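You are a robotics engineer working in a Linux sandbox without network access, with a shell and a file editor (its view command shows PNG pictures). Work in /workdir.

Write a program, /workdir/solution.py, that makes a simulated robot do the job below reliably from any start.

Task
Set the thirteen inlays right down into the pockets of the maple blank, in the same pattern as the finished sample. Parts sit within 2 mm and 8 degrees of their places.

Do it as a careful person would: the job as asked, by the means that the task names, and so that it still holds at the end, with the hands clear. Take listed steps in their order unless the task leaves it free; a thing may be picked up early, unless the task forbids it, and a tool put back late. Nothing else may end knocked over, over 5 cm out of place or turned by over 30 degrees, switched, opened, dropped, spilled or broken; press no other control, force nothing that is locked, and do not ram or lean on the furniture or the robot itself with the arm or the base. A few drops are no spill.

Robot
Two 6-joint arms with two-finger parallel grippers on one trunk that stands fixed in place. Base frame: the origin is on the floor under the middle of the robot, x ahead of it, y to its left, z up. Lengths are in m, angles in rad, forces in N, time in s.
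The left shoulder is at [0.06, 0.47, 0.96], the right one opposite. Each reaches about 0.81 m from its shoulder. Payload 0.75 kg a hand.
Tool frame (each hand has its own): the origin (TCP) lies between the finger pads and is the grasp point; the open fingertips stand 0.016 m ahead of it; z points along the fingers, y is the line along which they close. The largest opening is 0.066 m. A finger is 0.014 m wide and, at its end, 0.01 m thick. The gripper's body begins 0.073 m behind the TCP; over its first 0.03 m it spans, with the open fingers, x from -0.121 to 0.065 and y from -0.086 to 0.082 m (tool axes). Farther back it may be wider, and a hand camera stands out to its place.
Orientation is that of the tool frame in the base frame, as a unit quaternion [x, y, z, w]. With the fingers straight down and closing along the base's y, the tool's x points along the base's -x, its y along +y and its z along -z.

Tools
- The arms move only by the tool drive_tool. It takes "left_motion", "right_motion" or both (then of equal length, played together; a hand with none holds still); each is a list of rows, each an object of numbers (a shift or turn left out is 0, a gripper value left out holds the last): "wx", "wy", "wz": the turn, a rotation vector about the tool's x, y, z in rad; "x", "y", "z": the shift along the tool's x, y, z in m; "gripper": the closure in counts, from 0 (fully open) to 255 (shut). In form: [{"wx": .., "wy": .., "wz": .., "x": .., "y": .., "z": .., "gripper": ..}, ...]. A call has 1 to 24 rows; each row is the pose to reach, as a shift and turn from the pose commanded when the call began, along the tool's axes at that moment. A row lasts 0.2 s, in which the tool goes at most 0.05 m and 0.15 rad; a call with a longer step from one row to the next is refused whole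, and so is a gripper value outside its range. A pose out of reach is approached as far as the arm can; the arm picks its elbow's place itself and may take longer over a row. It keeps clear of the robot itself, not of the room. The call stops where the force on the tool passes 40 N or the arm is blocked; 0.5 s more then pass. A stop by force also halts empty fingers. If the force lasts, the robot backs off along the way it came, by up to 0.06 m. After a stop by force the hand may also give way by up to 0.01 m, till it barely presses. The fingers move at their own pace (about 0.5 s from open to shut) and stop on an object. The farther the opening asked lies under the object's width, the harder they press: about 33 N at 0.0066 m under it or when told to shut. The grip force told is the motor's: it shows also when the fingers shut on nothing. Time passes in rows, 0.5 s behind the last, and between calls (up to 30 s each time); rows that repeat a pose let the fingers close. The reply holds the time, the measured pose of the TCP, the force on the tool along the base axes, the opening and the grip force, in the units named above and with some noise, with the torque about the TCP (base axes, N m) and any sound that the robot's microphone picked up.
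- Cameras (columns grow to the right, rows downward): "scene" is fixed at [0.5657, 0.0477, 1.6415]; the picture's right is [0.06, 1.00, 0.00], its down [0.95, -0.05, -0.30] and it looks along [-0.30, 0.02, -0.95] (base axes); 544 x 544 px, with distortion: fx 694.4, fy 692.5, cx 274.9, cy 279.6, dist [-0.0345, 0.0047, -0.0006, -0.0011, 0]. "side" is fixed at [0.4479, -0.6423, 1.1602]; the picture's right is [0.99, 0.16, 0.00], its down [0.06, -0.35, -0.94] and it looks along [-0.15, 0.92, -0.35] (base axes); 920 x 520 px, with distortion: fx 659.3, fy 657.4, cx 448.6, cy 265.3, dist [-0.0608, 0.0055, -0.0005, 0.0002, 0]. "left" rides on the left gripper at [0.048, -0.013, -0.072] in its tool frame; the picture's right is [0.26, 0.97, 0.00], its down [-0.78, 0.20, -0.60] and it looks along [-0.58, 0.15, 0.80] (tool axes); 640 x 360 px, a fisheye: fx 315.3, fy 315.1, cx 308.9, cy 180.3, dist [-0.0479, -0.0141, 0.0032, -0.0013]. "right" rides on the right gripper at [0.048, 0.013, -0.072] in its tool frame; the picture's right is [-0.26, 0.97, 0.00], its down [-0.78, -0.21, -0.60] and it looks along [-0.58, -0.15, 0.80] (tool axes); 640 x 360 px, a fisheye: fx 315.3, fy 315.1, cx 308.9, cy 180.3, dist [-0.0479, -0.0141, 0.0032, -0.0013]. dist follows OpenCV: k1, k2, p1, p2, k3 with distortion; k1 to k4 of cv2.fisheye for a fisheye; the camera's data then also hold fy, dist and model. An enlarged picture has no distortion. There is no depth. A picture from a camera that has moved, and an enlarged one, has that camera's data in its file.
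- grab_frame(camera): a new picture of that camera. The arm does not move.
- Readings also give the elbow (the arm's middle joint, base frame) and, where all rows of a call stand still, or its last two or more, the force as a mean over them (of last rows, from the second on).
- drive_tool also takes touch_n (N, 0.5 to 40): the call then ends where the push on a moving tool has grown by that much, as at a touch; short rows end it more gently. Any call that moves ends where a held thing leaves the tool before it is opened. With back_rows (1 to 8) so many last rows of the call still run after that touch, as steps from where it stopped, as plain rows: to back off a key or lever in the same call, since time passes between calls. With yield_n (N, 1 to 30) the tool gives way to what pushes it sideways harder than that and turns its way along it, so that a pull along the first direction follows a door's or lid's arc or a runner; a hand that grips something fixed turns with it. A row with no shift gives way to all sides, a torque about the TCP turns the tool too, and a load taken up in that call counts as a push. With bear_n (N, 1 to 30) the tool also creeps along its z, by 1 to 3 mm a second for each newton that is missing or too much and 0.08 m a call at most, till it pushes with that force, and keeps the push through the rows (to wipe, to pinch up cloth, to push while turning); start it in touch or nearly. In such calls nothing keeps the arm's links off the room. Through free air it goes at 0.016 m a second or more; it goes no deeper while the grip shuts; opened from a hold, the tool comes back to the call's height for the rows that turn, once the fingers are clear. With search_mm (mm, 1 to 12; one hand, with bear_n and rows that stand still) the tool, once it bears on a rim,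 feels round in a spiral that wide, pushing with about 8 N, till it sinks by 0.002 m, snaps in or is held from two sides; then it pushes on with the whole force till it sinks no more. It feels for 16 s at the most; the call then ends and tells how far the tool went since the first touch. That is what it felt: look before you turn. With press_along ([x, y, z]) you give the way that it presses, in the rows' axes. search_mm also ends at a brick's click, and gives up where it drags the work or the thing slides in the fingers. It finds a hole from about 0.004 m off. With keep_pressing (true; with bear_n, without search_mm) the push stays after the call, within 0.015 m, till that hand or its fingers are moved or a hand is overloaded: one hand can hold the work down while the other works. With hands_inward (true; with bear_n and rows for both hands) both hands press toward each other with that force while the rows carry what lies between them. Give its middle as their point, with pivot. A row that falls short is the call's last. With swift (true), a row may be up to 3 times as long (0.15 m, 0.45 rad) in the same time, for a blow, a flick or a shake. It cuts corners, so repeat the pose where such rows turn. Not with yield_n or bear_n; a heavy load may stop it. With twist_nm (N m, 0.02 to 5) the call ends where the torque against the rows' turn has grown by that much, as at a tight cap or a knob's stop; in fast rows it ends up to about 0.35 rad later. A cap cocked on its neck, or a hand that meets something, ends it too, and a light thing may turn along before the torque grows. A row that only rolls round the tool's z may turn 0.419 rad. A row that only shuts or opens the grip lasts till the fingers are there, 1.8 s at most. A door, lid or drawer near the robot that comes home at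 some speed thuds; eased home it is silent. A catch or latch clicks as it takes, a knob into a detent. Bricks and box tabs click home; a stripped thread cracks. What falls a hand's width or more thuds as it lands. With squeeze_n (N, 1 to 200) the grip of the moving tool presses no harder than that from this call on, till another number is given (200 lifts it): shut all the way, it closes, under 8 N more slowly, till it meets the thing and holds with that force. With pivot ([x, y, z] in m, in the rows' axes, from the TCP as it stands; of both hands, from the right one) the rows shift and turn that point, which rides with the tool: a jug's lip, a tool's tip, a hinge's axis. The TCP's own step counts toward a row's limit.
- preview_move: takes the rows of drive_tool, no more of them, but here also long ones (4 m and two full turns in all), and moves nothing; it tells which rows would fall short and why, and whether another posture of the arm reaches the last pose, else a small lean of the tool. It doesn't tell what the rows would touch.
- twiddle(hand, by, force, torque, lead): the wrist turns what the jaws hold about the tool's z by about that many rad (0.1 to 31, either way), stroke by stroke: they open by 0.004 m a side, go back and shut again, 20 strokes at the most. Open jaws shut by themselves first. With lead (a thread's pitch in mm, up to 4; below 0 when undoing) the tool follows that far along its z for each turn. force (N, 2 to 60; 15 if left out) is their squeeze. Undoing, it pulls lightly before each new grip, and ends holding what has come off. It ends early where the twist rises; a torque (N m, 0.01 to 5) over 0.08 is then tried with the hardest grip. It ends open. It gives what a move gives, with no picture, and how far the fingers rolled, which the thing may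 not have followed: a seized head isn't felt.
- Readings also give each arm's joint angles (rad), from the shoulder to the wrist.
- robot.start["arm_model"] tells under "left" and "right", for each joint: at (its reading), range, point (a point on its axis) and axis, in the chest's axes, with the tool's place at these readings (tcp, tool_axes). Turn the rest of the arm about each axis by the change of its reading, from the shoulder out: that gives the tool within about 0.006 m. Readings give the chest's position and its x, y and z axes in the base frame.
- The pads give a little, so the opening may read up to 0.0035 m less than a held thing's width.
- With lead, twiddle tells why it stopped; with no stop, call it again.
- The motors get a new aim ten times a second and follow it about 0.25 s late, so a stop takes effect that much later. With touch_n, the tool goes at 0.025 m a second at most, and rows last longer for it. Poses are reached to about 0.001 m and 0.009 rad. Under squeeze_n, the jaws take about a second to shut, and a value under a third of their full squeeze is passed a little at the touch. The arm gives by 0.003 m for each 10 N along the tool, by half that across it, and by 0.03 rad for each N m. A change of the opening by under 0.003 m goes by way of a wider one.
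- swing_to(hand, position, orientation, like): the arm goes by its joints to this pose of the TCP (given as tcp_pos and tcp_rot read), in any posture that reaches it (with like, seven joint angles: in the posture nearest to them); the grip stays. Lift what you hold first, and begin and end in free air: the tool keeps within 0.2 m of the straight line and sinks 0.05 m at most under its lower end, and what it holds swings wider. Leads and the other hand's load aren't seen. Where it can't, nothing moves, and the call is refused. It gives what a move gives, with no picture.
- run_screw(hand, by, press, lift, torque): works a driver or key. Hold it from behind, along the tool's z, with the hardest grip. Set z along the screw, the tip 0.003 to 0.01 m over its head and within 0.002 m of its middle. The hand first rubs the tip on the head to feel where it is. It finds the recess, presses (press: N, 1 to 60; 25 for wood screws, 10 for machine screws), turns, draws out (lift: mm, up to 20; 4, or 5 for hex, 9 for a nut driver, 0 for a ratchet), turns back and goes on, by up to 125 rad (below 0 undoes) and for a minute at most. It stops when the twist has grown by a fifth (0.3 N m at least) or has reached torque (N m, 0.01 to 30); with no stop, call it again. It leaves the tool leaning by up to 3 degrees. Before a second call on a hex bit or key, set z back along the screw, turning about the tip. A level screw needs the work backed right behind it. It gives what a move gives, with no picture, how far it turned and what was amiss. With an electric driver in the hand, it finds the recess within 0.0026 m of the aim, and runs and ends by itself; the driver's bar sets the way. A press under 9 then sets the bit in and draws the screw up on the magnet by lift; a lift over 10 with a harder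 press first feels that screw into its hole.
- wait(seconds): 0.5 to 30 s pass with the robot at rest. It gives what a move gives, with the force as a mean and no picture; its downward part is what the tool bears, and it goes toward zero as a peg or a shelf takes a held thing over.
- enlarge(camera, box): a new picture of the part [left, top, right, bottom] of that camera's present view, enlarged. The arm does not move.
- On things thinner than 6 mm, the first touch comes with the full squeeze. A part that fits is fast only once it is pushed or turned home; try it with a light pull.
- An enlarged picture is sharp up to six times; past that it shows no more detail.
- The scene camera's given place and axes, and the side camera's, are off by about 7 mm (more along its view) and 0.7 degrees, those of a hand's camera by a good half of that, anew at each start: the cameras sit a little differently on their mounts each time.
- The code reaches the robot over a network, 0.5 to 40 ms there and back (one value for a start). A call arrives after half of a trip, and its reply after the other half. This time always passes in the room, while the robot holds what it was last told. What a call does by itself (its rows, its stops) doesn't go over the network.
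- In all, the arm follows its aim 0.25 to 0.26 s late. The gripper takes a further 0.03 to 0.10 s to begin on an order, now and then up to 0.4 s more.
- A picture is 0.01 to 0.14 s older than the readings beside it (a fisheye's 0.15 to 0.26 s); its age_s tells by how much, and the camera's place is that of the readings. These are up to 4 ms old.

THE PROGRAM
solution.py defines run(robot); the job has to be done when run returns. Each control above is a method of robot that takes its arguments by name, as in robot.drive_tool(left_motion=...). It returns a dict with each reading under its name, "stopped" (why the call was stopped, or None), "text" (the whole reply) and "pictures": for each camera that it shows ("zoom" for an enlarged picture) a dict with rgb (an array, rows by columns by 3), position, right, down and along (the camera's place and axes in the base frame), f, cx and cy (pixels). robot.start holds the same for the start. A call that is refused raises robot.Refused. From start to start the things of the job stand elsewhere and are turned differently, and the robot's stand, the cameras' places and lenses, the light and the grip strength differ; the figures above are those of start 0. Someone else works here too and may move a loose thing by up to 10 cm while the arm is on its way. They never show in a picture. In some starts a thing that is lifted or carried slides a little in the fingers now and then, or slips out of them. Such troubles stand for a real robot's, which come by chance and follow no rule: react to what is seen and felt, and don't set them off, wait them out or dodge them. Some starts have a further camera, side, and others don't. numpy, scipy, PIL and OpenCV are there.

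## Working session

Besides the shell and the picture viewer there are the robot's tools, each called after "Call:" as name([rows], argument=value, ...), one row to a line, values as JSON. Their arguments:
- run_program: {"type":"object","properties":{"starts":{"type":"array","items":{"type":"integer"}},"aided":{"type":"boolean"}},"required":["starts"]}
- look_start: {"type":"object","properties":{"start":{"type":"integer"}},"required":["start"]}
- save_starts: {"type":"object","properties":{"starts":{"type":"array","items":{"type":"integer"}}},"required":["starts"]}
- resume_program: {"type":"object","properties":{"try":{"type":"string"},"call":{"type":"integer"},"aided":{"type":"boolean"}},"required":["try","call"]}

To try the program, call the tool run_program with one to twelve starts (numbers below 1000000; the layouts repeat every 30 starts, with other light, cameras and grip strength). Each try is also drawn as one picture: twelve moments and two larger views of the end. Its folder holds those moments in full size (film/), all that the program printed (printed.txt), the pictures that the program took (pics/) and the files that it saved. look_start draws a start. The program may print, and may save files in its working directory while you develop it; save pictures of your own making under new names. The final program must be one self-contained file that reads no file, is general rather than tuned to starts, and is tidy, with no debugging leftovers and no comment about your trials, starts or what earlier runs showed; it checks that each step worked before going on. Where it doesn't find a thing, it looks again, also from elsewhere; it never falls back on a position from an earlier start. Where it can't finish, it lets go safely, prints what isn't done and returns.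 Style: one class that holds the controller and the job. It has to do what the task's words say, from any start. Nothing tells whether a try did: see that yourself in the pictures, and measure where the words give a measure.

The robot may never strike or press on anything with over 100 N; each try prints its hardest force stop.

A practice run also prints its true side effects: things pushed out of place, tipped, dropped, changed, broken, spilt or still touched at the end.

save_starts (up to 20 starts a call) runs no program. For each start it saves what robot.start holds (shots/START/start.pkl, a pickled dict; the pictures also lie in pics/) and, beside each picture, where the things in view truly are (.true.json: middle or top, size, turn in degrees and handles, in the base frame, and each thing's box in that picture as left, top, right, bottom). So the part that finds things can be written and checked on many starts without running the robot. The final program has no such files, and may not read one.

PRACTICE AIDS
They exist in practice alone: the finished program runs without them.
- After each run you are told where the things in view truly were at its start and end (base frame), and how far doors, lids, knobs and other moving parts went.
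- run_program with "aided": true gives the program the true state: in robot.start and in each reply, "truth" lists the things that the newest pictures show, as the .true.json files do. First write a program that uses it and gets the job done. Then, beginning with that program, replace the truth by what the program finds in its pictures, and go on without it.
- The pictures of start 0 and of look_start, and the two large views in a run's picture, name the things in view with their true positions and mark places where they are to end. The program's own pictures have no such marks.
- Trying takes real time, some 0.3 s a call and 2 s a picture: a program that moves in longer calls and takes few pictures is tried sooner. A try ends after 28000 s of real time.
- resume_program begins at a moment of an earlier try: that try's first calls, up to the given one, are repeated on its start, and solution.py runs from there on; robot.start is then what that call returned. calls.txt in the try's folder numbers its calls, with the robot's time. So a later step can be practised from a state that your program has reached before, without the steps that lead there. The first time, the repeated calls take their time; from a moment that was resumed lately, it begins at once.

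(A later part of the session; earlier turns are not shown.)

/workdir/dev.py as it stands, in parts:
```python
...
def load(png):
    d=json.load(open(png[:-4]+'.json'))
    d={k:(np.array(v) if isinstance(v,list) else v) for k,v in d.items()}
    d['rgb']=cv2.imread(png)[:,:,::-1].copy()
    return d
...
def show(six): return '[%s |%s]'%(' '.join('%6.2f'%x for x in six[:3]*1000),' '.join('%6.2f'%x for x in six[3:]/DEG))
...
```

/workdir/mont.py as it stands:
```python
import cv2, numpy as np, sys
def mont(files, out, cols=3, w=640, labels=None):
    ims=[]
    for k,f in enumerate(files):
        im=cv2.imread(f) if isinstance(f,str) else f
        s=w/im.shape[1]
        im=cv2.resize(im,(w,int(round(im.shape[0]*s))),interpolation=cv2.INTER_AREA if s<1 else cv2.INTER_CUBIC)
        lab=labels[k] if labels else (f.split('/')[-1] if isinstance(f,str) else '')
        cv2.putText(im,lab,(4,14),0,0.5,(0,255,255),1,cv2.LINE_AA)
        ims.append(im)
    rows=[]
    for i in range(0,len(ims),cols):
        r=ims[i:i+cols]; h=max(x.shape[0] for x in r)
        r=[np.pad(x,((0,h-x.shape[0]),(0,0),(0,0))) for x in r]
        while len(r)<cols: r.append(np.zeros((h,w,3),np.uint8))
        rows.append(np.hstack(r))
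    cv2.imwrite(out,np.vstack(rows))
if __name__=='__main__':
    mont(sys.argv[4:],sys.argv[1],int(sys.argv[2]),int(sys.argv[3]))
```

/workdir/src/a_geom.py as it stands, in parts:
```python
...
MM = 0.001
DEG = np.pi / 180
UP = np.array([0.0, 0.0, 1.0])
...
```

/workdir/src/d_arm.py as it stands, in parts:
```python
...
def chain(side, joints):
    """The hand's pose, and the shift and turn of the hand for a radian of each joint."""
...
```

Call:
run_program(starts=[101,103,104,105,108,116,117,98,95,119], aided=true)

```text
start 101: the program ran to its end; ended at 208 s after 95 calls; force stops 0; side effects: none; picture: runs/013_start101/film.png
truly, at the start (base frame, m): red arrow inlay middle [0.441, -0.044, 0.753], turned -8.0 degrees; black dot inlay middle [0.375, -0.074, 0.753], turned 81.0 degrees; teal bar inlay middle [0.424, -0.195, 0.753], turned 87.0 degrees; purple diamond inlay middle [0.361, -0.229, 0.753], turned 95.0 degrees; black bar inlay middle [0.385, 0.029, 0.753], turned -11.0 degrees; red dot inlay middle [0.429, -0.09, 0.753], turned -79.0 degrees; teal lozenge inlay middle [0.37, -0.126, 0.753], turned -87.0 degrees; red dot inlay middle [0.403, -0.26, 0.753], turned 77.0 degrees; black bar inlay middle [0.331, -0.299, 0.752], turned 91.0 degrees; purple diamond inlay middle [0.391, -0.038, 0.753], turned -34.0 degrees; teal bar inlay middle [0.413, -0.156, 0.753], turned -15.0 degrees; black dot inlay middle [0.38, -0.183, 0.753], turned -43.0 degrees; red arrow inlay middle [0.425, 0.057, 0.751], turned -151.0 degrees; green cue tip middle [0.362, 0.169, 0.761], turned -90.0 degrees; orange tip clamp middle [0.46, 0.169, 0.773], turned -90.0 degrees; white ferrule middle [0.41, 0.169, 0.759], turned -90.0 degrees
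truly, at the end (base frame, m): red arrow inlay middle [0.441, -0.044, 0.753], turned -8.0 degrees; black dot inlay middle [0.375, -0.074, 0.753], turned 81.0 degrees; teal bar inlay middle [0.424, -0.195, 0.753], turned 87.0 degrees; purple diamond inlay middle [0.361, -0.229, 0.753], turned 95.0 degrees; black bar inlay middle [0.385, 0.029, 0.753], turned -11.0 degrees; red dot inlay middle [0.429, -0.09, 0.753], turned -79.0 degrees; teal lozenge inlay middle [0.37, -0.126, 0.753], turned -87.0 degrees; red dot inlay middle [0.403, -0.26, 0.753], turned 77.0 degrees; black bar inlay middle [0.331, -0.299, 0.752], turned 91.0 degrees; purple diamond inlay middle [0.391, -0.038, 0.753], turned -34.0 degrees; teal bar inlay middle [0.413, -0.156, 0.753], turned -15.0 degrees; black dot inlay middle [0.38, -0.183, 0.753], turned -43.0 degrees; red arrow inlay middle [0.425, 0.057, 0.751], turned -151.0 degrees; brown cue tip middle [0.362, 0.331, 0.761], turned -90.0 degrees; black cue tip middle [0.362, 0.277, 0.761], turned -90.0 degrees; white ferrule middle [0.41, 0.331, 0.759], turned -90.0 degrees

start 103: the program crashed; ended at 117 s after 62 calls; force stops 0; side effects: none; picture: runs/013_start103/film.png
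truly, at the start (base frame, m): red arrow inlay middle [0.474, -0.015, 0.753], turned -106.0 degrees; black dot inlay middle [0.427, -0.037, 0.753], turned 81.0 degrees; teal bar inlay middle [0.464, -0.193, 0.753], turned -82.0 degrees; purple diamond inlay middle [0.416, -0.206, 0.753], turned -56.0 degrees; black bar inlay middle [0.453, 0.135, 0.746], turned -129.0 degrees; red dot inlay middle [0.487, -0.064, 0.753], turned 112.0 degrees; teal lozenge inlay middle [0.423, -0.089, 0.753], turned -87.0 degrees; red dot inlay middle [0.47, -0.262, 0.753], turned 30.0 degrees; black bar inlay middle [0.362, -0.261, 0.746], turned 120.0 degrees; purple diamond inlay middle [0.408, 0.023, 0.751], turned -163.0 degrees; teal bar inlay middle [0.476, -0.107, 0.753], turned -29.0 degrees; black dot inlay middle [0.418, -0.14, 0.753], turned 82.0 degrees; red arrow inlay middle [0.475, 0.066, 0.753], turned -64.0 degrees; green cue tip middle [0.412, 0.219, 0.761], turned -90.0 degrees; white ferrule middle [0.46, 0.219, 0.759], turned -90.0 degrees; orange tip clamp middle [0.51, 0.219, 0.773], turned -90.0 degrees
truly, at the end (base frame, m): red arrow inlay middle [0.474, -0.015, 0.753], turned -106.0 degrees; black dot inlay middle [0.427, -0.037, 0.753], turned 81.0 degrees; teal bar inlay middle [0.464, -0.193, 0.753], turned -82.0 degrees; purple diamond inlay middle [0.416, -0.206, 0.753], turned -56.0 degrees; black bar inlay middle [0.453, 0.135, 0.746], turned -129.0 degrees; red dot inlay middle [0.487, -0.064, 0.753], turned 112.0 degrees; teal lozenge inlay middle [0.423, -0.089, 0.753], turned -87.0 degrees; red dot inlay middle [0.47, -0.262, 0.753], turned 30.0 degrees; black bar inlay middle [0.362, -0.261, 0.746], turned 120.0 degrees; purple diamond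 inlay middle [0.408, 0.023, 0.751], turned -163.0 degrees; teal bar inlay middle [0.476, -0.107, 0.753], turned -29.0 degrees; black dot inlay middle [0.418, -0.14, 0.753], turned 82.0 degrees; red arrow inlay middle [0.475, 0.066, 0.753], turned -64.0 degrees; pocketed maple blank middle [0.553, -0.065, 0.764], turned -90.0 degrees; felt-topped inlay board middle [0.446, -0.091, 0.743], turned -95.0 degrees; finished inlay sample middle [0.686, -0.06, 0.774], turned -92.0 degrees
Traceback (most recent call last):
  File "solution.py", line 723, in run
    j.travel(arm,H); p=j.look(arm,carry(j.blank,POCKETS[k][1][:3,3]),0.13); f=j.fit_blank(arm,p,POCKETS[k][1],25*MM if n==0 else 15*MM)
                                                                              ~~~~~~~~~~~^^^^^^^^^^^^^^^^^^^^^^^^^^^^^^^^^^^^^^^^^^^^^^
  File "solution.py", line 666, in fit_blank
    start = slide(picture, tries, edges_for, reach, 0.6 * MM)
  File "solution.py", line 351, in slide
    coarse = coarser(picture, depth / grain)
  File "solution.py", line 250, in coarser
    rgb = cv2.resize(picture.rgb, None, fx=scale, fy=scale, interpolation=cv2.INTER_AREA)
cv2.error: OpenCV(4.12.0) /io/opencv/modules/imgproc/src/resize.cpp:4211: error: (-215:Assertion failed) inv_scale_x > 0 in function 'resize'

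start 104: the program ran to its end; ended at 197 s after 98 calls; force stops 0; side effects: none; picture: runs/013_start104/film.png
truly, at the start (base frame, m): red arrow inlay middle [0.524, 0.126, 0.753], turned -100.0 degrees; black dot inlay middle [0.479, 0.1, 0.753], turned 87.0 degrees; teal bar inlay middle [0.559, -0.049, 0.744], turned 172.0 degrees; purple diamond inlay middle [0.481, -0.056, 0.753], turned 101.0 degrees; black bar inlay middle [0.429, 0.22, 0.746], turned 27.0 degrees; red dot inlay middle [0.524, 0.074, 0.753], turned 92.0 degrees; teal lozenge inlay middle [0.423, 0.114, 0.746], turned -155.0 degrees; red dot inlay middle [0.485, -0.163, 0.746], turned 77.0 degrees; black bar inlay middle [0.422, -0.155, 0.746], turned -35.0 degrees; purple diamond inlay middle [0.442, 0.168, 0.748], turned -100.0 degrees; teal bar inlay middle [0.525, 0.022, 0.753], turned -9.0 degrees; black dot inlay middle [0.48, -0.004, 0.753], turned 88.0 degrees; red arrow inlay middle [0.499, 0.215, 0.753], turned -42.0 degrees; felt-topped inlay board middle [0.503, 0.048, 0.743], turned -89.0 degrees; green cue tip middle [0.462, 0.319, 0.761], turned -90.0 degrees; blue cue tip middle [0.462, 0.373, 0.761], turned -90.0 degrees
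truly, at the end (base frame, m): red arrow inlay middle [0.524, 0.126, 0.753], turned -100.0 degrees; black dot inlay middle [0.479, 0.1, 0.753], turned 87.0 degrees; teal bar inlay middle [0.559, -0.049, 0.744], turned 172.0 degrees; purple diamond inlay middle [0.481, -0.056, 0.753], turned 101.0 degrees; black bar inlay middle [0.429, 0.22, 0.746], turned 27.0 degrees; red dot inlay middle [0.524, 0.074, 0.753], turned 92.0 degrees; teal lozenge inlay middle [0.423, 0.114, 0.746], turned -155.0 degrees; red dot inlay middle [0.485, -0.163, 0.746], turned 77.0 degrees; black bar inlay middle [0.422, -0.155, 0.746], turned -35.0 degrees; purple diamond inlay middle [0.442, 0.168, 0.748], turned -100.0 degrees; teal bar inlay middle [0.525, 0.022, 0.753], turned -9.0 degrees; black dot inlay middle [0.48, -0.004, 0.753], turned 88.0 degrees; red arrow inlay middle [0.499, 0.215, 0.753], turned -42.0 degrees; blue cue tip middle [0.462, 0.373, 0.761], turned -90.0 degrees; green cue tip middle [0.462, 0.319, 0.761], turned -90.0 degrees; black cue tip middle [0.462, 0.427, 0.761], turned -90.0 degrees

start 105: the program ran to its end; ended at 214 s after 101 calls; force stops 0; side effects: none; picture: runs/013_start105/film.png
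truly, at the start (base frame, m): red arrow inlay middle [0.405, 0.124, 0.753], turned -100.0 degrees; black dot inlay middle [0.334, 0.111, 0.746], turned -90.0 degrees; teal bar inlay middle [0.439, -0.055, 0.744], turned -19.0 degrees; purple diamond inlay middle [0.331, -0.054, 0.748], turned -80.0 degrees; black bar inlay middle [0.329, 0.197, 0.75], turned 97.0 degrees; red dot inlay middle [0.405, 0.072, 0.753], turned 92.0 degrees; teal lozenge inlay middle [0.352, 0.064, 0.753], turned -11.0 degrees; red dot inlay middle [0.451, -0.087, 0.746], turned -93.0 degrees; black bar inlay middle [0.36, -0.119, 0.753], turned 56.0 degrees; purple diamond inlay middle [0.327, 0.158, 0.748], turned -96.0 degrees; teal bar inlay middle [0.406, 0.02, 0.753], turned -9.0 degrees; black dot inlay middle [0.361, -0.007, 0.753], turned 88.0 degrees; red arrow inlay middle [0.404, 0.176, 0.753], turned -85.0 degrees; orange tip clamp middle [0.46, 0.319, 0.773], turned -90.0 degrees; white ferrule middle [0.41, 0.319, 0.759], turned -90.0 degrees; green cue tip middle [0.362, 0.319, 0.761], turned -90.0 degrees
truly, at the end (base frame, m): red arrow inlay middle [0.405, 0.124, 0.753], turned -100.0 degrees; black dot inlay middle [0.334, 0.111, 0.746], turned -90.0 degrees; teal bar inlay middle [0.439, -0.055, 0.744], turned -19.0 degrees; purple diamond inlay middle [0.331, -0.054, 0.748], turned -80.0 degrees; black bar inlay middle [0.329, 0.197, 0.75], turned 97.0 degrees; red dot inlay middle [0.405, 0.072, 0.753], turned 92.0 degrees; teal lozenge inlay middle [0.352, 0.064, 0.753], turned -11.0 degrees; red dot inlay middle [0.451, -0.087, 0.746], turned -93.0 degrees; black bar inlay middle [0.36, -0.119, 0.753], turned 56.0 degrees; purple diamond inlay middle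 [0.327, 0.158, 0.748], turned -96.0 degrees; teal bar inlay middle [0.406, 0.02, 0.753], turned -9.0 degrees; black dot inlay middle [0.361, -0.007, 0.753], turned 88.0 degrees; red arrow inlay middle [0.404, 0.176, 0.753], turned -85.0 degrees; blue cue tip middle [0.362, 0.373, 0.761], turned -90.0 degrees; green cue tip middle [0.362, 0.319, 0.761], turned -90.0 degrees; black cue tip middle [0.362, 0.427, 0.761], turned -90.0 degrees

start 108: the program ran to its end; ended at 245 s after 106 calls; force stops 0; side effects: none; picture: runs/013_start108/film.png
truly, at the start (base frame, m): red arrow inlay middle [0.395, -0.005, 0.753], turned -115.0 degrees; black dot inlay middle [0.336, -0.017, 0.753], turned 85.0 degrees; teal bar inlay middle [0.378, -0.148, 0.753], turned 2.0 degrees; purple diamond inlay middle [0.332, -0.173, 0.753], turned 99.0 degrees; black bar inlay middle [0.353, 0.093, 0.753], turned -143.0 degrees; red dot inlay middle [0.38, -0.044, 0.753], turned 90.0 degrees; teal lozenge inlay middle [0.335, -0.069, 0.753], turned -83.0 degrees; red dot inlay middle [0.392, -0.214, 0.753], turned 34.0 degrees; black bar inlay middle [0.285, -0.262, 0.746], turned -31.0 degrees; purple diamond inlay middle [0.283, 0.071, 0.746], turned -74.0 degrees; teal bar inlay middle [0.396, -0.087, 0.753], turned 46.0 degrees; black dot inlay middle [0.333, -0.121, 0.753], turned 86.0 degrees; red arrow inlay middle [0.391, 0.126, 0.747], turned -8.0 degrees; orange tip clamp middle [0.41, 0.219, 0.773], turned -90.0 degrees; orange tip clamp middle [0.41, 0.273, 0.773], turned -90.0 degrees; white ferrule middle [0.36, 0.219, 0.759], turned -90.0 degrees
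truly, at the end (base frame, m): red arrow inlay middle [0.395, -0.005, 0.753], turned -115.0 degrees; black dot inlay middle [0.336, -0.017, 0.753], turned 85.0 degrees; teal bar inlay middle [0.378, -0.148, 0.753], turned 2.0 degrees; purple diamond inlay middle [0.332, -0.173, 0.753], turned 99.0 degrees; black bar inlay middle [0.353, 0.093, 0.753], turned -143.0 degrees; red dot inlay middle [0.38, -0.044, 0.753], turned 90.0 degrees; teal lozenge inlay middle [0.335, -0.069, 0.753], turned -83.0 degrees; red dot inlay middle [0.392, -0.214, 0.753], turned 34.0 degrees; black bar inlay middle [0.285, -0.262, 0.746], turned -31.0 degrees; purple diamond inlay middle [0.283, 0.071, 0.746], turned -74.0 degrees; teal bar inlay middle [0.396, -0.087, 0.753], turned 46.0 degrees; black dot inlay middle [0.333, -0.121, 0.753], turned 86.0 degrees; red arrow inlay middle [0.391, 0.126, 0.747], turned -8.0 degrees; black cue tip middle [0.312, 0.327, 0.761], turned -90.0 degrees; brown cue tip middle [0.312, 0.381, 0.761], turned -90.0 degrees; orange tip clamp middle [0.41, 0.327, 0.773], turned -90.0 degrees

start 116: the program crashed; ended at 25 s after 22 calls; force stops 0; side effects: none; picture: runs/013_start116/film.png
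truly, at the start (base frame, m): red arrow inlay middle [0.39, 0.077, 0.753], turned -42.0 degrees; black dot inlay middle [0.341, 0.042, 0.753], turned 85.0 degrees; teal bar inlay middle [0.383, -0.089, 0.753], turned 2.0 degrees; purple diamond inlay middle [0.338, -0.114, 0.753], turned 99.0 degrees; black bar inlay middle [0.28, 0.1, 0.746], turned 144.0 degrees; red dot inlay middle [0.385, 0.015, 0.753], turned 90.0 degrees; teal lozenge inlay middle [0.34, -0.01, 0.753], turned -83.0 degrees; red dot inlay middle [0.354, -0.152, 0.753], turned -160.0 degrees; black bar inlay middle [0.295, -0.202, 0.746], turned -157.0 degrees; purple diamond inlay middle [0.277, 0.056, 0.746], turned 24.0 degrees; teal bar inlay middle [0.384, -0.037, 0.753], turned -11.0 degrees; black dot inlay middle [0.324, -0.052, 0.753], turned -117.0 degrees; red arrow inlay middle [0.378, 0.175, 0.752], turned -35.0 degrees; orange tip clamp middle [0.41, 0.269, 0.773], turned -90.0 degrees; orange tip clamp middle [0.41, 0.323, 0.773], turned -90.0 degrees; white ferrule middle [0.36, 0.269, 0.759], turned -90.0 degrees
truly, at the end (base frame, m): red arrow inlay middle [0.39, 0.077, 0.753], turned -42.0 degrees; black dot inlay middle [0.341, 0.042, 0.753], turned 85.0 degrees; teal bar inlay middle [0.383, -0.089, 0.753], turned 2.0 degrees; purple diamond inlay middle [0.338, -0.114, 0.753], turned 99.0 degrees; black bar inlay middle [0.28, 0.1, 0.746], turned 144.0 degrees; red dot inlay middle [0.385, 0.015, 0.753], turned 90.0 degrees; teal lozenge inlay middle [0.34, -0.01, 0.753], turned -83.0 degrees; red dot inlay middle [0.354, -0.152, 0.753], turned -160.0 degrees; black bar inlay middle [0.295, -0.202, 0.746], turned -157.0 degrees; purple diamond inlay middle [0.277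, 0.056, 0.746], turned 24.0 degrees; teal bar inlay middle [0.384, -0.037, 0.753], turned -11.0 degrees; black dot inlay middle [0.324, -0.052, 0.753], turned -117.0 degrees; red arrow inlay middle [0.378, 0.175, 0.752], turned -35.0 degrees; pocketed maple blank middle [0.453, -0.015, 0.764], turned -90.0 degrees; orange tip clamp middle [0.41, 0.269, 0.773], turned -90.0 degrees; finished inlay sample middle [0.582, 0.029, 0.774], turned -84.0 degrees
Traceback (most recent call last):
  File "solution.py", line 723, in run
    j.travel(arm,H); p=j.look(arm,carry(j.blank,POCKETS[k][1][:3,3]),0.13); f=j.fit_blank(arm,p,POCKETS[k][1],25*MM if n==0 else 15*MM)
                                                                              ~~~~~~~~~~~^^^^^^^^^^^^^^^^^^^^^^^^^^^^^^^^^^^^^^^^^^^^^^
  File "solution.py", line 666, in fit_blank
    start = slide(picture, tries, edges_for, reach, 0.6 * MM)
  File "solution.py", line 351, in slide
    coarse = coarser(picture, depth / grain)
  File "solution.py", line 250, in coarser
    rgb = cv2.resize(picture.rgb, None, fx=scale, fy=scale, interpolation=cv2.INTER_AREA)
cv2.error: OpenCV(4.12.0) /io/opencv/modules/imgproc/src/resize.cpp:4211: error: (-215:Assertion failed) inv_scale_x > 0 in function 'resize'

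start 117: the program ran to its end; ended at 203 s after 97 calls; force stops 0; side effects: none; picture: runs/013_start117/film.png
truly, at the start (base frame, m): red arrow inlay middle [0.483, -0.035, 0.753], turned -100.0 degrees; black dot inlay middle [0.438, -0.061, 0.753], turned 87.0 degrees; teal bar inlay middle [0.48, -0.224, 0.753], turned -36.0 degrees; purple diamond inlay middle [0.38, -0.245, 0.746], turned 152.0 degrees; black bar inlay middle [0.392, 0.034, 0.746], turned 31.0 degrees; red dot inlay middle [0.484, -0.087, 0.753], turned 92.0 degrees; teal lozenge inlay middle [0.381, -0.091, 0.746], turned 30.0 degrees; red dot inlay middle [0.493, -0.271, 0.753], turned -92.0 degrees; black bar inlay middle [0.464, -0.32, 0.746], turned -69.0 degrees; purple diamond inlay middle [0.389, -0.024, 0.746], turned 133.0 degrees; teal bar inlay middle [0.485, -0.157, 0.753], turned -140.0 degrees; black dot inlay middle [0.411, -0.182, 0.746], turned -89.0 degrees; red arrow inlay middle [0.477, 0.083, 0.747], turned 179.0 degrees; green cue tip middle [0.412, 0.169, 0.761], turned -90.0 degrees; white ferrule middle [0.46, 0.169, 0.759], turned -90.0 degrees; blue cue tip middle [0.412, 0.223, 0.761], turned -90.0 degrees
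truly, at the end (base frame, m): red arrow inlay middle [0.483, -0.035, 0.753], turned -100.0 degrees; black dot inlay middle [0.438, -0.061, 0.753], turned 87.0 degrees; teal bar inlay middle [0.48, -0.224, 0.753], turned -36.0 degrees; purple diamond inlay middle [0.38, -0.245, 0.746], turned 152.0 degrees; black bar inlay middle [0.392, 0.034, 0.746], turned 31.0 degrees; red dot inlay middle [0.484, -0.087, 0.753], turned 92.0 degrees; teal lozenge inlay middle [0.381, -0.091, 0.746], turned 30.0 degrees; red dot inlay middle [0.493, -0.271, 0.753], turned -92.0 degrees; black bar inlay middle [0.464, -0.32, 0.746], turned -69.0 degrees; purple diamond inlay middle [0.389, -0.024, 0.746], turned 133.0 degrees; teal bar inlay middle [0.485, -0.157, 0.753], turned -140.0 degrees; black dot inlay middle [0.411, -0.182, 0.746], turned -89.0 degrees; red arrow inlay middle [0.477, 0.083, 0.747], turned 179.0 degrees; brown cue tip middle [0.412, 0.331, 0.761], turned -90.0 degrees; black cue tip middle [0.412, 0.277, 0.761], turned -90.0 degrees; white ferrule middle [0.46, 0.331, 0.759], turned -90.0 degrees

start 98: the program ran to its end; ended at 186 s after 96 calls; force stops 0; side effects: none; picture: runs/013_start98/film.png
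truly, at the start (base frame, m): red arrow inlay middle [0.545, 0.031, 0.753], turned 10.0 degrees; black dot inlay middle [0.491, -0.04, 0.753], turned 87.0 degrees; teal bar inlay middle [0.539, -0.169, 0.753], turned 4.0 degrees; purple diamond inlay middle [0.489, -0.18, 0.753], turned 23.0 degrees; black bar inlay middle [0.416, 0.034, 0.746], turned 38.0 degrees; red dot inlay middle [0.536, -0.065, 0.753], turned 92.0 degrees; teal lozenge inlay middle [0.431, -0.032, 0.746], turned -82.0 degrees; red dot inlay middle [0.54, -0.221, 0.753], turned 83.0 degrees; black bar inlay middle [0.438, -0.241, 0.746], turned -76.0 degrees; purple diamond inlay middle [0.476, 0.13, 0.746], turned 100.0 degrees; teal bar inlay middle [0.538, -0.117, 0.753], turned -9.0 degrees; black dot inlay middle [0.493, -0.144, 0.753], turned 88.0 degrees; red arrow inlay middle [0.529, 0.105, 0.747], turned 139.0 degrees; green cue tip middle [0.462, 0.219, 0.761], turned -90.0 degrees; blue cue tip middle [0.462, 0.273, 0.761], turned -90.0 degrees; white ferrule middle [0.51, 0.219, 0.759], turned -90.0 degrees
truly, at the end (base frame, m): red arrow inlay middle [0.545, 0.031, 0.753], turned 10.0 degrees; black dot inlay middle [0.491, -0.04, 0.753], turned 87.0 degrees; teal bar inlay middle [0.539, -0.169, 0.753], turned 4.0 degrees; purple diamond inlay middle [0.489, -0.18, 0.753], turned 23.0 degrees; black bar inlay middle [0.416, 0.034, 0.746], turned 38.0 degrees; red dot inlay middle [0.536, -0.065, 0.753], turned 92.0 degrees; teal lozenge inlay middle [0.431, -0.032, 0.746], turned -82.0 degrees; red dot inlay middle [0.54, -0.221, 0.753], turned 83.0 degrees; black bar inlay middle [0.434, -0.179, 0.746], turned -84.0 degrees; purple diamond inlay middle [0.476, 0.13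, 0.746], turned 100.0 degrees; teal bar inlay middle [0.538, -0.117, 0.753], turned -9.0 degrees; black dot inlay middle [0.493, -0.144, 0.753], turned 88.0 degrees; red arrow inlay middle [0.529, 0.105, 0.747], turned 139.0 degrees; black cue tip middle [0.462, 0.327, 0.761], turned -90.0 degrees; brown cue tip middle [0.462, 0.381, 0.761], turned -90.0 degrees; blue cue tip middle [0.462, 0.273, 0.761], turned -90.0 degrees

start 95: the program ran to its end; ended at 201 s after 100 calls; force stops 0; side effects: none; picture: runs/013_start95/film.png
truly, at the start (base frame, m): red arrow inlay middle [0.473, 0.013, 0.753], turned -101.0 degrees; black dot inlay middle [0.432, 0.011, 0.753], turned 42.0 degrees; teal bar inlay middle [0.499, -0.138, 0.751], turned 64.0 degrees; purple diamond inlay middle [0.428, -0.169, 0.753], turned 100.0 degrees; black bar inlay middle [0.422, 0.102, 0.753], turned 48.0 degrees; red dot inlay middle [0.61, -0.15, 0.746], turned 16.0 degrees; teal lozenge inlay middle [0.403, -0.079, 0.751], turned 33.0 degrees; red dot inlay middle [0.473, -0.195, 0.753], turned 82.0 degrees; black bar inlay middle [0.446, -0.253, 0.751], turned 159.0 degrees; purple diamond inlay middle [0.385, 0.014, 0.746], turned -68.0 degrees; teal bar inlay middle [0.473, -0.091, 0.753], turned -10.0 degrees; black dot inlay middle [0.428, -0.117, 0.753], turned 87.0 degrees; red arrow inlay middle [0.484, 0.121, 0.752], turned -68.0 degrees; green cue tip middle [0.412, 0.219, 0.761], turned -90.0 degrees; felt-topped inlay board middle [0.451, -0.065, 0.743], turned -90.0 degrees; blue cue tip middle [0.412, 0.273, 0.761], turned -90.0 degrees
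truly, at the end (base frame, m): red arrow inlay middle [0.473, 0.013, 0.753], turned -101.0 degrees; black dot inlay middle [0.432, 0.011, 0.753], turned 42.0 degrees; teal bar inlay middle [0.499, -0.138, 0.751], turned 64.0 degrees; purple diamond inlay middle [0.428, -0.169, 0.753], turned 100.0 degrees; black bar inlay middle [0.422, 0.102, 0.753], turned 48.0 degrees; red dot inlay middle [0.61, -0.15, 0.746], turned 16.0 degrees; teal lozenge inlay middle [0.403, -0.079, 0.751], turned 33.0 degrees; red dot inlay middle [0.473, -0.195, 0.753], turned 82.0 degrees; black bar inlay middle [0.446, -0.253, 0.751], turned 159.0 degrees; purple diamond inlay middle [0.385, 0.014, 0.746], turned -68.0 degrees; teal bar inlay middle [0.462, -0.035, 0.753], turned -10.0 degrees; black dot inlay middle [0.428, -0.117, 0.753], turned 87.0 degrees; red arrow inlay middle [0.484, 0.121, 0.752], turned -68.0 degrees; brown cue tip middle [0.412, 0.381, 0.761], turned -90.0 degrees; black cue tip middle [0.412, 0.327, 0.761], turned -90.0 degrees; blue cue tip middle [0.412, 0.273, 0.761], turned -90.0 degrees

start 119: the program ran to its end; ended at 204 s after 97 calls; force stops 0; side effects: none; picture: runs/013_start119/film.png
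truly, at the start (base frame, m): red arrow inlay middle [0.473, 0.113, 0.753], turned -101.0 degrees; black dot inlay middle [0.428, 0.087, 0.753], turned 86.0 degrees; teal bar inlay middle [0.473, -0.043, 0.753], turned 3.0 degrees; purple diamond inlay middle [0.375, -0.081, 0.746], turned 52.0 degrees; black bar inlay middle [0.378, 0.123, 0.746], turned 167.0 degrees; red dot inlay middle [0.502, 0.064, 0.746], turned 161.0 degrees; teal lozenge inlay middle [0.374, 0.006, 0.746], turned 56.0 degrees; red dot inlay middle [0.505, -0.064, 0.746], turned -179.0 degrees; black bar inlay middle [0.386, -0.17, 0.746], turned -31.0 degrees; purple diamond inlay middle [0.365, 0.193, 0.746], turned 125.0 degrees; teal bar inlay middle [0.473, 0.009, 0.753], turned -10.0 degrees; black dot inlay middle [0.428, -0.017, 0.753], turned 87.0 degrees; red arrow inlay middle [0.463, 0.197, 0.753], turned 159.0 degrees; orange tip clamp middle [0.51, 0.319, 0.773], turned -90.0 degrees; green cue tip middle [0.412, 0.319, 0.761], turned -90.0 degrees; white ferrule middle [0.46, 0.319, 0.759], turned -90.0 degrees
truly, at the end (base frame, m): red arrow inlay middle [0.473, 0.113, 0.753], turned -101.0 degrees; black dot inlay middle [0.428, 0.087, 0.753], turned 86.0 degrees; teal bar inlay middle [0.473, -0.043, 0.753], turned 3.0 degrees; purple diamond inlay middle [0.375, -0.081, 0.746], turned 52.0 degrees; black bar inlay middle [0.378, 0.123, 0.746], turned 167.0 degrees; red dot inlay middle [0.502, 0.064, 0.746], turned 161.0 degrees; teal lozenge inlay middle [0.374, 0.006, 0.746], turned 56.0 degrees; red dot inlay middle [0.505, -0.064, 0.746], turned -179.0 degrees; black bar inlay middle [0.386, -0.17, 0.746], turned -31.0 degrees; purple diamond inlay middle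 [0.365, 0.193, 0.746], turned 125.0 degrees; teal bar inlay middle [0.473, 0.009, 0.753], turned -10.0 degrees; black dot inlay middle [0.428, -0.017, 0.753], turned 87.0 degrees; red arrow inlay middle [0.463, 0.197, 0.753], turned 159.0 degrees; blue cue tip middle [0.412, 0.373, 0.761], turned -90.0 degrees; green cue tip middle [0.412, 0.319, 0.761], turned -90.0 degrees; black cue tip middle [0.412, 0.427, 0.761], turned -90.0 degrees
```

```bash
cd /workdir; for s in 101 104 105 108 117; do echo == $s; grep -v '   pic' runs/013_start$s/log.txt | cut -c1-130 | sed 's/  */ /g'; done | head -75
```

```text
== 101
layout 11
tiles 6
blank [ 0.5001 -0.1189 0.788 ] False
fingers True [ -1.83 2.27 -1.75 | 0.22 0.31 -0.06]
left 12 [-0.89 0.635 1.424 0.614 0.464 -0.867] [ -5.91 -6.92 0.41 | 0.63 -1.42 -0.43] 0.86
left 11 [-0.735 1.018 0.67 -0.272 1.171 0.716] [ -6.26 -5.76 0.94 | 0.10 -1.43 -0.54] 0.88
left 12 [-0.831 0.819 1.07 0.19 0.855 -0.475] [ -6.61 -6.47 1.83 | 0.80 -0.78 -0.31] 0.86
left 10 [-0.932 0.997 0.731 0.372 1.054 -0.892] [ -6.44 -5.86 1.28 | 0.73 -0.84 -0.41] 0.89
left 9 [-0.817 0.904 0.96 -0.19 0.686 0.293] [ -6.11 -6.28 1.32 | 0.57 -1.31 -0.28] 0.91
left 11 [-0.859 0.735 1.356 0.44 0.346 -0.607] [ -7.09 -7.37 1.39 | 0.83 -0.97 -0.11] 0.88
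left 12 [-0.799 0.88 0.918 0.049 1.018 -0.218] [ -7.17 -6.47 1.73 | 1.22 -0.20 -0.15] 0.88
left 10 [-0.922 0.82 1.178 0.583 0.567 -0.908] [ -6.18 -6.39 0.81 | 0.94 -1.16 -0.22] 0.89
left 10 [-1.021 1.021 0.791 0.73 1.061 -1.37 ] [ -6.16 -7.08 2.17 | 0.70 -0.58 -0.35] 0.89
fingers True [ -3.14 2.01 4.04 | -0.50 0.29 -0.01]
right 12 [ 0.897 0.866 0.888 -0.222 0.934 0.468] [ 0.00 0.00 0.00 | 0.00 0.00 0.00] 0.35
right 6 [ 0.689 0.89 0.866 -0.056 1.405 1.813] [ -4.13 -6.03 -1.65 | 0.74 0.98 0.06] 0.84
right 5 [ 0.812 0.637 1.426 -0.616 0.901 1.407] [ -1.86 -9.86 -3.66 | 0.49 0.33 -0.64] 0.87
right 2 [ 0.705 0.679 1.292 -0.456 1.203 1.742] [ -2.56 -6.41 -1.60 | 0.94 1.17 -0.33] 0.86
right 0 [ 0.644 0.553 1.55 -0.541 0.993 1.641] [ -2.49 -6.89 -2.20 | -0.64 -0.18 -1.47] 0.86
right 5 [ 0.775 0.571 1.557 -0.599 0.693 1.189] [ -1.45 -9.71 -2.75 | 0.56 0.33 -0.82] 0.86
right 5 [ 0.787 0.918 0.85 -0.398 1.484 1.888] [ -4.02 -7.40 -2.66 | 0.68 0.89 -0.11] 0.84
right 4 [ 0.703 0.721 1.189 -0.271 1.169 1.367] [ -3.74 -5.95 -2.13 | 0.57 0.23 -0.36] 0.84
right 3 [0.569 0.796 1.031 0.002 1.381 0.244] [ -2.68 -4.57 -0.11 | 1.46 -0.34 0.03] 0.85
== 104
layout 14
tiles 9
blank [0.618 0.042 0.788] False
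fingers True [ 1.22 1.59 -4.61 | 0.11 0.01 -0.11]
left 8 [-0.625 0.794 1.114 0.155 0.548 -0.229] [ 16.67 3.98 -1.34 | -0.34 2.04 1.44] 0.56
left 10 [-0.511 0.723 1.318 -0.311 0.475 0.504] [ 13.78 3.49 -1.29 | -0.70 0.65 1.71] 0.92
left 10 [-0.6 0.785 1.154 0.237 0.688 -0.401] [ 14.63 5.38 -1.31 | -0.62 -0.11 2.18] 0.91
left 7 [-0.445 1.117 0.625 -0.764 1.094 1.318] [ 11.43 3.69 -0.78 | 0.31 1.77 1.36] 0.89
left 11 [-0.586 0.716 1.332 0.382 0.49 -0.572] [ 14.98 4.40 0.32 | -0.86 -0.16 2.21] 0.89
left 10 [-0.51 0.88 0.942 -0.171 0.939 0.454] [ 13.27 5.01 -2.24 | -0.04 0.31 2.25] 0.91
left 11 [-0.518 0.967 0.726 -0.047 1.182 0.192] [ 14.07 5.37 0.41 | 0.67 0.38 2.86] 0.87
left 12 [-0.274 1.012 0.794 -0.737 1.278 1.611] [ 12.59 5.01 0.08 | 0.69 2.00 1.29] 0.91
left 8 [-0.654 0.796 1.25 0.361 0.346 -0.466] [ 14.66 4.51 -0.81 | -0.80 0.32 2.17] 0.92
fingers True [ 0.88 0.36 3.76 | -0.34 0.19 -0.40]
right 0 [ 0.606 0.813 1.038 -0.099 0.677 0.168] [ 0.00 0.00 0.00 | 0.00 0.00 0.00] 0.21
right 0 [ 0.707 0.955 0.881 -0.501 0.86 0.908] [ 16.31 4.95 -0.20 | 0.94 0.20 -3.10] 0.87
right 0 [ 0.595 0.852 1.011 -0.005 0.77 -0.037] [ 16.94 5.92 1.05 | 1.59 0.09 -2.60] 0.92
right 1 [ 0.569 0.813 1.206 0.482 0.422 -0.681] [ 17.05 5.05 1.89 | 1.68 0.97 -2.57] 0.92
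right 3 [ 0.623 1.018 0.74 0.246 0.834 -0.496] [ 16.93 6.00 2.30 | 1.61 0.73 -2.48] 0.91
right 2 [ 0.705 0.979 0.801 -0.23 0.86 0.391] [ 17.20 4.67 0.38 | 1.66 0.33 -2.51] 0.91
right 3 [ 0.78 1.005 0.782 -0.475 0.806 0.745] [ 17.12 4.66 -0.64 | 1.82 0.26 -2.53] 0.91
right 3 [ 0.609 1.009 0.749 0.314 0.826 -0.583] [ 16.94 5.97 2.31 | 1.32 1.13 -2.65] 0.94
right 0 [ 0.473 0.895 0.995 0.538 0.831 -1.042] [ 17.10 5.74 3.22 | 1.24 1.57 -2.74] 0.91
== 105
layout 15
tiles 9
blank [0.5075 0.0293 0.788 ] False
fingers True [ -0.39 2.52 0.82 | 0.40 0.32 0.05]
left 8 [-0.733 0.925 0.707 0.03 1.405 -0.25 ] [ 3.72 -11.54 3.02 | 0.10 -2.93 0.60] 0.93
left 11 [-0.824 0.867 1.011 0.569 1.41 -1.824] [ 2.26 -10.06 0.93 | 0.19 -1.89 -0.51] 0.91
left 6 [-0.916 0.764 1.248 0.688 0.744 -1.218] [ 1.27 -12.20 3.08 | -0.17 -1.87 -0.55] 0.95
left 12 [-0.532 0.946 0.787 -0.098 1.607 -0.627] [ 3.24 -8.98 -0.18 | 2.32 -1.37 0.65] 0.90
left 9 [-0.752 0.553 1.593 0.412 0.508 -0.787] [ 0.40 -12.54 2.72 | -0.38 -1.97 -0.58] 0.93
left 1 [-0.984 1.084 0.653 0.464 0.853 -0.785] [ 2.34 -11.80 3.59 | -0.35 -1.84 -0.33] 0.92
left 9 [-0.602 0.801 1.063 -0.188 1.189 -2.124] [ 3.58 -8.30 -0.13 | 0.63 -1.47 0.55] 0.91
left 7 [-0.845 0.862 0.955 0.337 1.148 -1.14 ] [ 3.23 -10.58 1.64 | 0.15 -2.29 -0.10] 0.94
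left 12 [-0.501 0.857 0.948 -0.176 1.466 -1.033] [ 0.85 -9.13 -1.36 | 1.61 -2.71 0.67] 0.88
fingers True [ 2.29 0.99 -5.76 | -0.17 0.33 -0.32]
right 2 [ 0.752 0.805 0.948 -0.065 1.148 0.25 ] [ 5.73 -4.78 1.36 | 2.09 -0.78 2.61] 0.92
right 4 [ 1.005 0.99 0.845 -0.735 1.133 1.408] [ 4.21 -6.96 -3.30 | 0.24 1.25 2.50] 0.92
right 0 [ 0.665 0.656 1.325 0.122 0.806 -0.398] [ 8.55 -5.65 4.09 | 1.87 -0.91 1.37] 0.90
right 1 [ 0.771 0.84 0.97 -0.141 1.138 0.565] [ 5.80 -3.63 1.63 | 1.84 -0.15 2.48] 0.89
right 0 [ 0.826 0.805 1.084 -0.433 1.157 1.353] [ 4.39 -4.39 -1.47 | 0.60 0.74 2.15] 0.87
right 2 [ 0.826 0.763 1.15 -0.316 0.909 0.771] [ 5.43 -5.24 0.86 | 1.59 -0.11 2.44] 0.92
right 8 [ 0.84 1.037 0.726 0.26 0.763 -0.456] [ 7.71 -6.82 6.54 | 2.22 -1.72 1.44] 0.92
right 0 [ 0.56 0.705 1.295 0.483 0.908 -1.141] [ 11.32 -5.27 5.11 | 2.50 -1.95 0.85] 0.89
right 5 [ 0.826 0.829 1.094 0.019 0.724 -0.038] [ 8.11 -6.47 5.30 | 1.75 -1.19 1.41] 0.94
== 108
layout 18
tiles 6
```

```bash
cd /workdir; cat > t8.py <<'E'
from dev import *
import re
allres=[];allth=[]
for s in (101,103,104,105,108,117,98,95,119):
    rows=[];rhs=[];B=None
    for l in open(f'runs/013_start{s}/log.txt'):
        if l.startswith('blank'): B=np.array([float(x) for x in re.findall(r'-?\d+\.\d*',l)])
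        if l.startswith(('left','right')):
            v=np.array([float(x) for x in re.findall(r'-?\d+\.\d*',l)]); side=l.split()[0]
            if v[-1]<0.7: continue
            q=v[:6]; e=v[6:12]*np.r_[[MM]*3,[DEG]*3]; H,J=chain(side,q); A=np.zeros((6,27)); o=0 if side=='left' else 12
            A[:,o:o+6]=J; R=H[:3,:3]; A[:3,o+6:o+9]=R; A[3:,o+9:o+12]=R
            A[0,24]=1;A[1,25]=1;A[:3,26]=np.cross(UP,H[:3,3]-B);A[5,26]=1
            rows.append(A); rhs.append(e)
    W=np.tile(1/np.r_[[.5*MM]*3,[.2*DEG]*3],len(rows)); A=np.vstack(rows); b=np.hstack(rhs)
    pr=np.r_[np.tile(np.r_[[1*DEG]*6,[1*MM]*3,[.7*DEG]*3],2),.015,.015,1*DEG]
    th=np.linalg.lstsq(np.vstack([A*W[:,None],np.diag(1/pr)]),np.r_[b*W,np.zeros(27)],rcond=None)[0]
    r=(b-A@th).reshape(-1,6); allres.append(r)
    print(s,len(rows),'rms',show(np.sqrt((r**2).mean(0))),'blank',B[:2]-th[24:26],'%.2f'%(th[26]/DEG))
    for o in (0,12): print('    dq',np.round(th[o:o+6]/DEG,2),'tool',show(th[o+6:o+12])); allth.append(th[o:o+12])
t=np.array(allth); print(t.mean(0)/np.r_[[DEG]*6,[MM]*3,[DEG]*3]); print(t.std(0)/np.r_[[DEG]*6,[MM]*3,[DEG]*3])
E
python3 t8.py
```

```text
101 17 rms [  0.38   0.58   0.59 |  0.35   0.32   0.22] blank [ 0.5045 -0.1133] 0.68
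    dq [-0.21 -0.11 -0.15  0.45  0.11  0.68] tool [  0.90   0.16   0.53 | -0.32  -0.13   0.33]
    dq [-0.73  0.27 -0.58  1.79  0.31 -0.3 ] tool [  0.14  -0.30   0.88 |  0.21  -0.88  -0.14]
103 13 rms [  0.27   0.50   0.76 |  0.26   0.27   0.13] blank [ 0.551  -0.0644] -0.12
    dq [-1.71  0.04  0.17  4.   -0.66  0.89] tool [  0.74  -0.30  -1.73 | -0.78  -0.53   0.45]
    dq [ 1.27  0.09 -0.41 -2.86 -0.04  0.02] tool [  1.11   0.12   0.59 |  0.25  -0.67   0.01]
104 16 rms [  0.25   0.32   0.69 |  0.23   0.22   0.17] blank [0.6014 0.035 ] -0.06
    dq [-0.42  0.03 -0.27  0.71  0.8  -2.09] tool [ -0.00  -0.23   0.76 | -0.49  -0.39  -1.02]
    dq [-0.34 -0.19  0.19  0.91  0.15  1.41] tool [ -0.59   0.03  -0.33 |  0.53  -0.54   0.69]
105 18 rms [  0.58   0.77   0.74 |  0.36   0.35   0.18] blank [0.5058 0.0373] 0.55
    dq [-0.42 -0.57  0.82  1.28 -1.45 -0.36] tool [  0.22   0.16   1.01 | -0.43  -0.61  -0.18]
    dq [-0.69 -0.15 -0.08  2.25 -1.33 -2.06] tool [  0.26  -0.30   0.41 |  0.28  -0.50  -1.00]
108 18 rms [  0.48   0.49   0.70 |  0.36   0.30   0.13] blank [ 0.4555 -0.0622] -0.20
    dq [ 0.14 -0.05  0.03  0.23 -0.13 -1.4 ] tool [ -0.18  -0.13  -0.85 | -0.26  -0.42  -0.68]
    dq [-0.11 -0.14  0.16  0.66 -1.27 -0.68] tool [ -0.79   0.20   0.98 |  0.49  -0.42  -0.34]
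117 18 rms [  0.48   0.56   0.70 |  0.37   0.32   0.22] blank [ 0.5526 -0.113 ] 0.56
    dq [-0.61 -0.24  0.29  1.44 -0.49 -0.07] tool [  0.87   0.09  -0.63 | -0.80  -0.60  -0.04]
    dq [ 1.03  0.05 -0.02 -1.91 -0.81 -2.69] tool [  0.20  -0.13  -0.54 |  0.35  -0.44  -1.32]
98 11 rms [  0.21   0.34   0.66 |  0.24   0.31   0.18] blank [ 0.6073 -0.0623] 0.23
    dq [ 0.61  0.11 -0.57 -1.08 -0.2  -1.82] tool [  0.31  -0.41  -0.96 |  0.16  -0.27  -0.88]
    dq [-1.28 -0.29 -0.12  4.27 -0.7   0.89] tool [  0.01   0.30  -0.03 |  0.02  -0.57   0.43]
95 18 rms [  0.46   0.61   0.95 |  0.33   0.20   0.30] blank [ 0.5442 -0.0628] -0.15
    dq [ 0.01  0.19 -0.58  0.59  4.   -1.09] tool [  0.12  -0.81  -0.86 | -0.39  -0.17  -0.51]
    dq [-0.28 -0.12  0.13  1.03  1.9   0.79] tool [ -0.86  -0.39  -0.55 |  0.10  -0.25   0.40]
119 18 rms [  0.38   0.62   0.58 |  0.36   0.23   0.13] blank [0.5549 0.0267] 0.72
    dq [-0.36  0.03 -0.12 -1.42 -2.07 -1.51] tool [ -0.17   0.18  -0.03 | -0.46  -0.43  -0.74]
    dq [-0.7  -0.05 -0.16  0.02  1.85 -1.77] tool [  0.34  -0.03   0.26 |  0.30  -0.44  -0.87]
[-0.2667 -0.0622 -0.0712  0.6864 -0.0012 -0.6196  0.146  -0.0986 -0.0598 -0.0685 -0.4586 -0.3004]
[0.7052 0.189  0.3413 1.7675 1.403  1.2066 0.534  0.2765 0.7685 0.4139 0.1787 0.5888]
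```

```bash
cd /workdir; python3 mont.py /tmp/m.png 3 660 runs/013_start{101,104,105,108,98,95}/scene.png; python3 - <<'E'
import pickle,cv2
from mont import mont
fs=[]
for s in (104,95):
    m=pickle.load(open(f'runs/013_start{s}/meta.pkl','rb'))
    fs+=[cv2.imdecode(pickle.load(open(f'runs/013_start{s}/k%03d.pkl'%p[0],'rb'))['rgb'],1)[:,:,::-1].copy() for p in m['pics'] if p[1]=='far'][:4]
mont(fs,'/tmp/m2.png',4,480)
E
```

```text
(no output)
```

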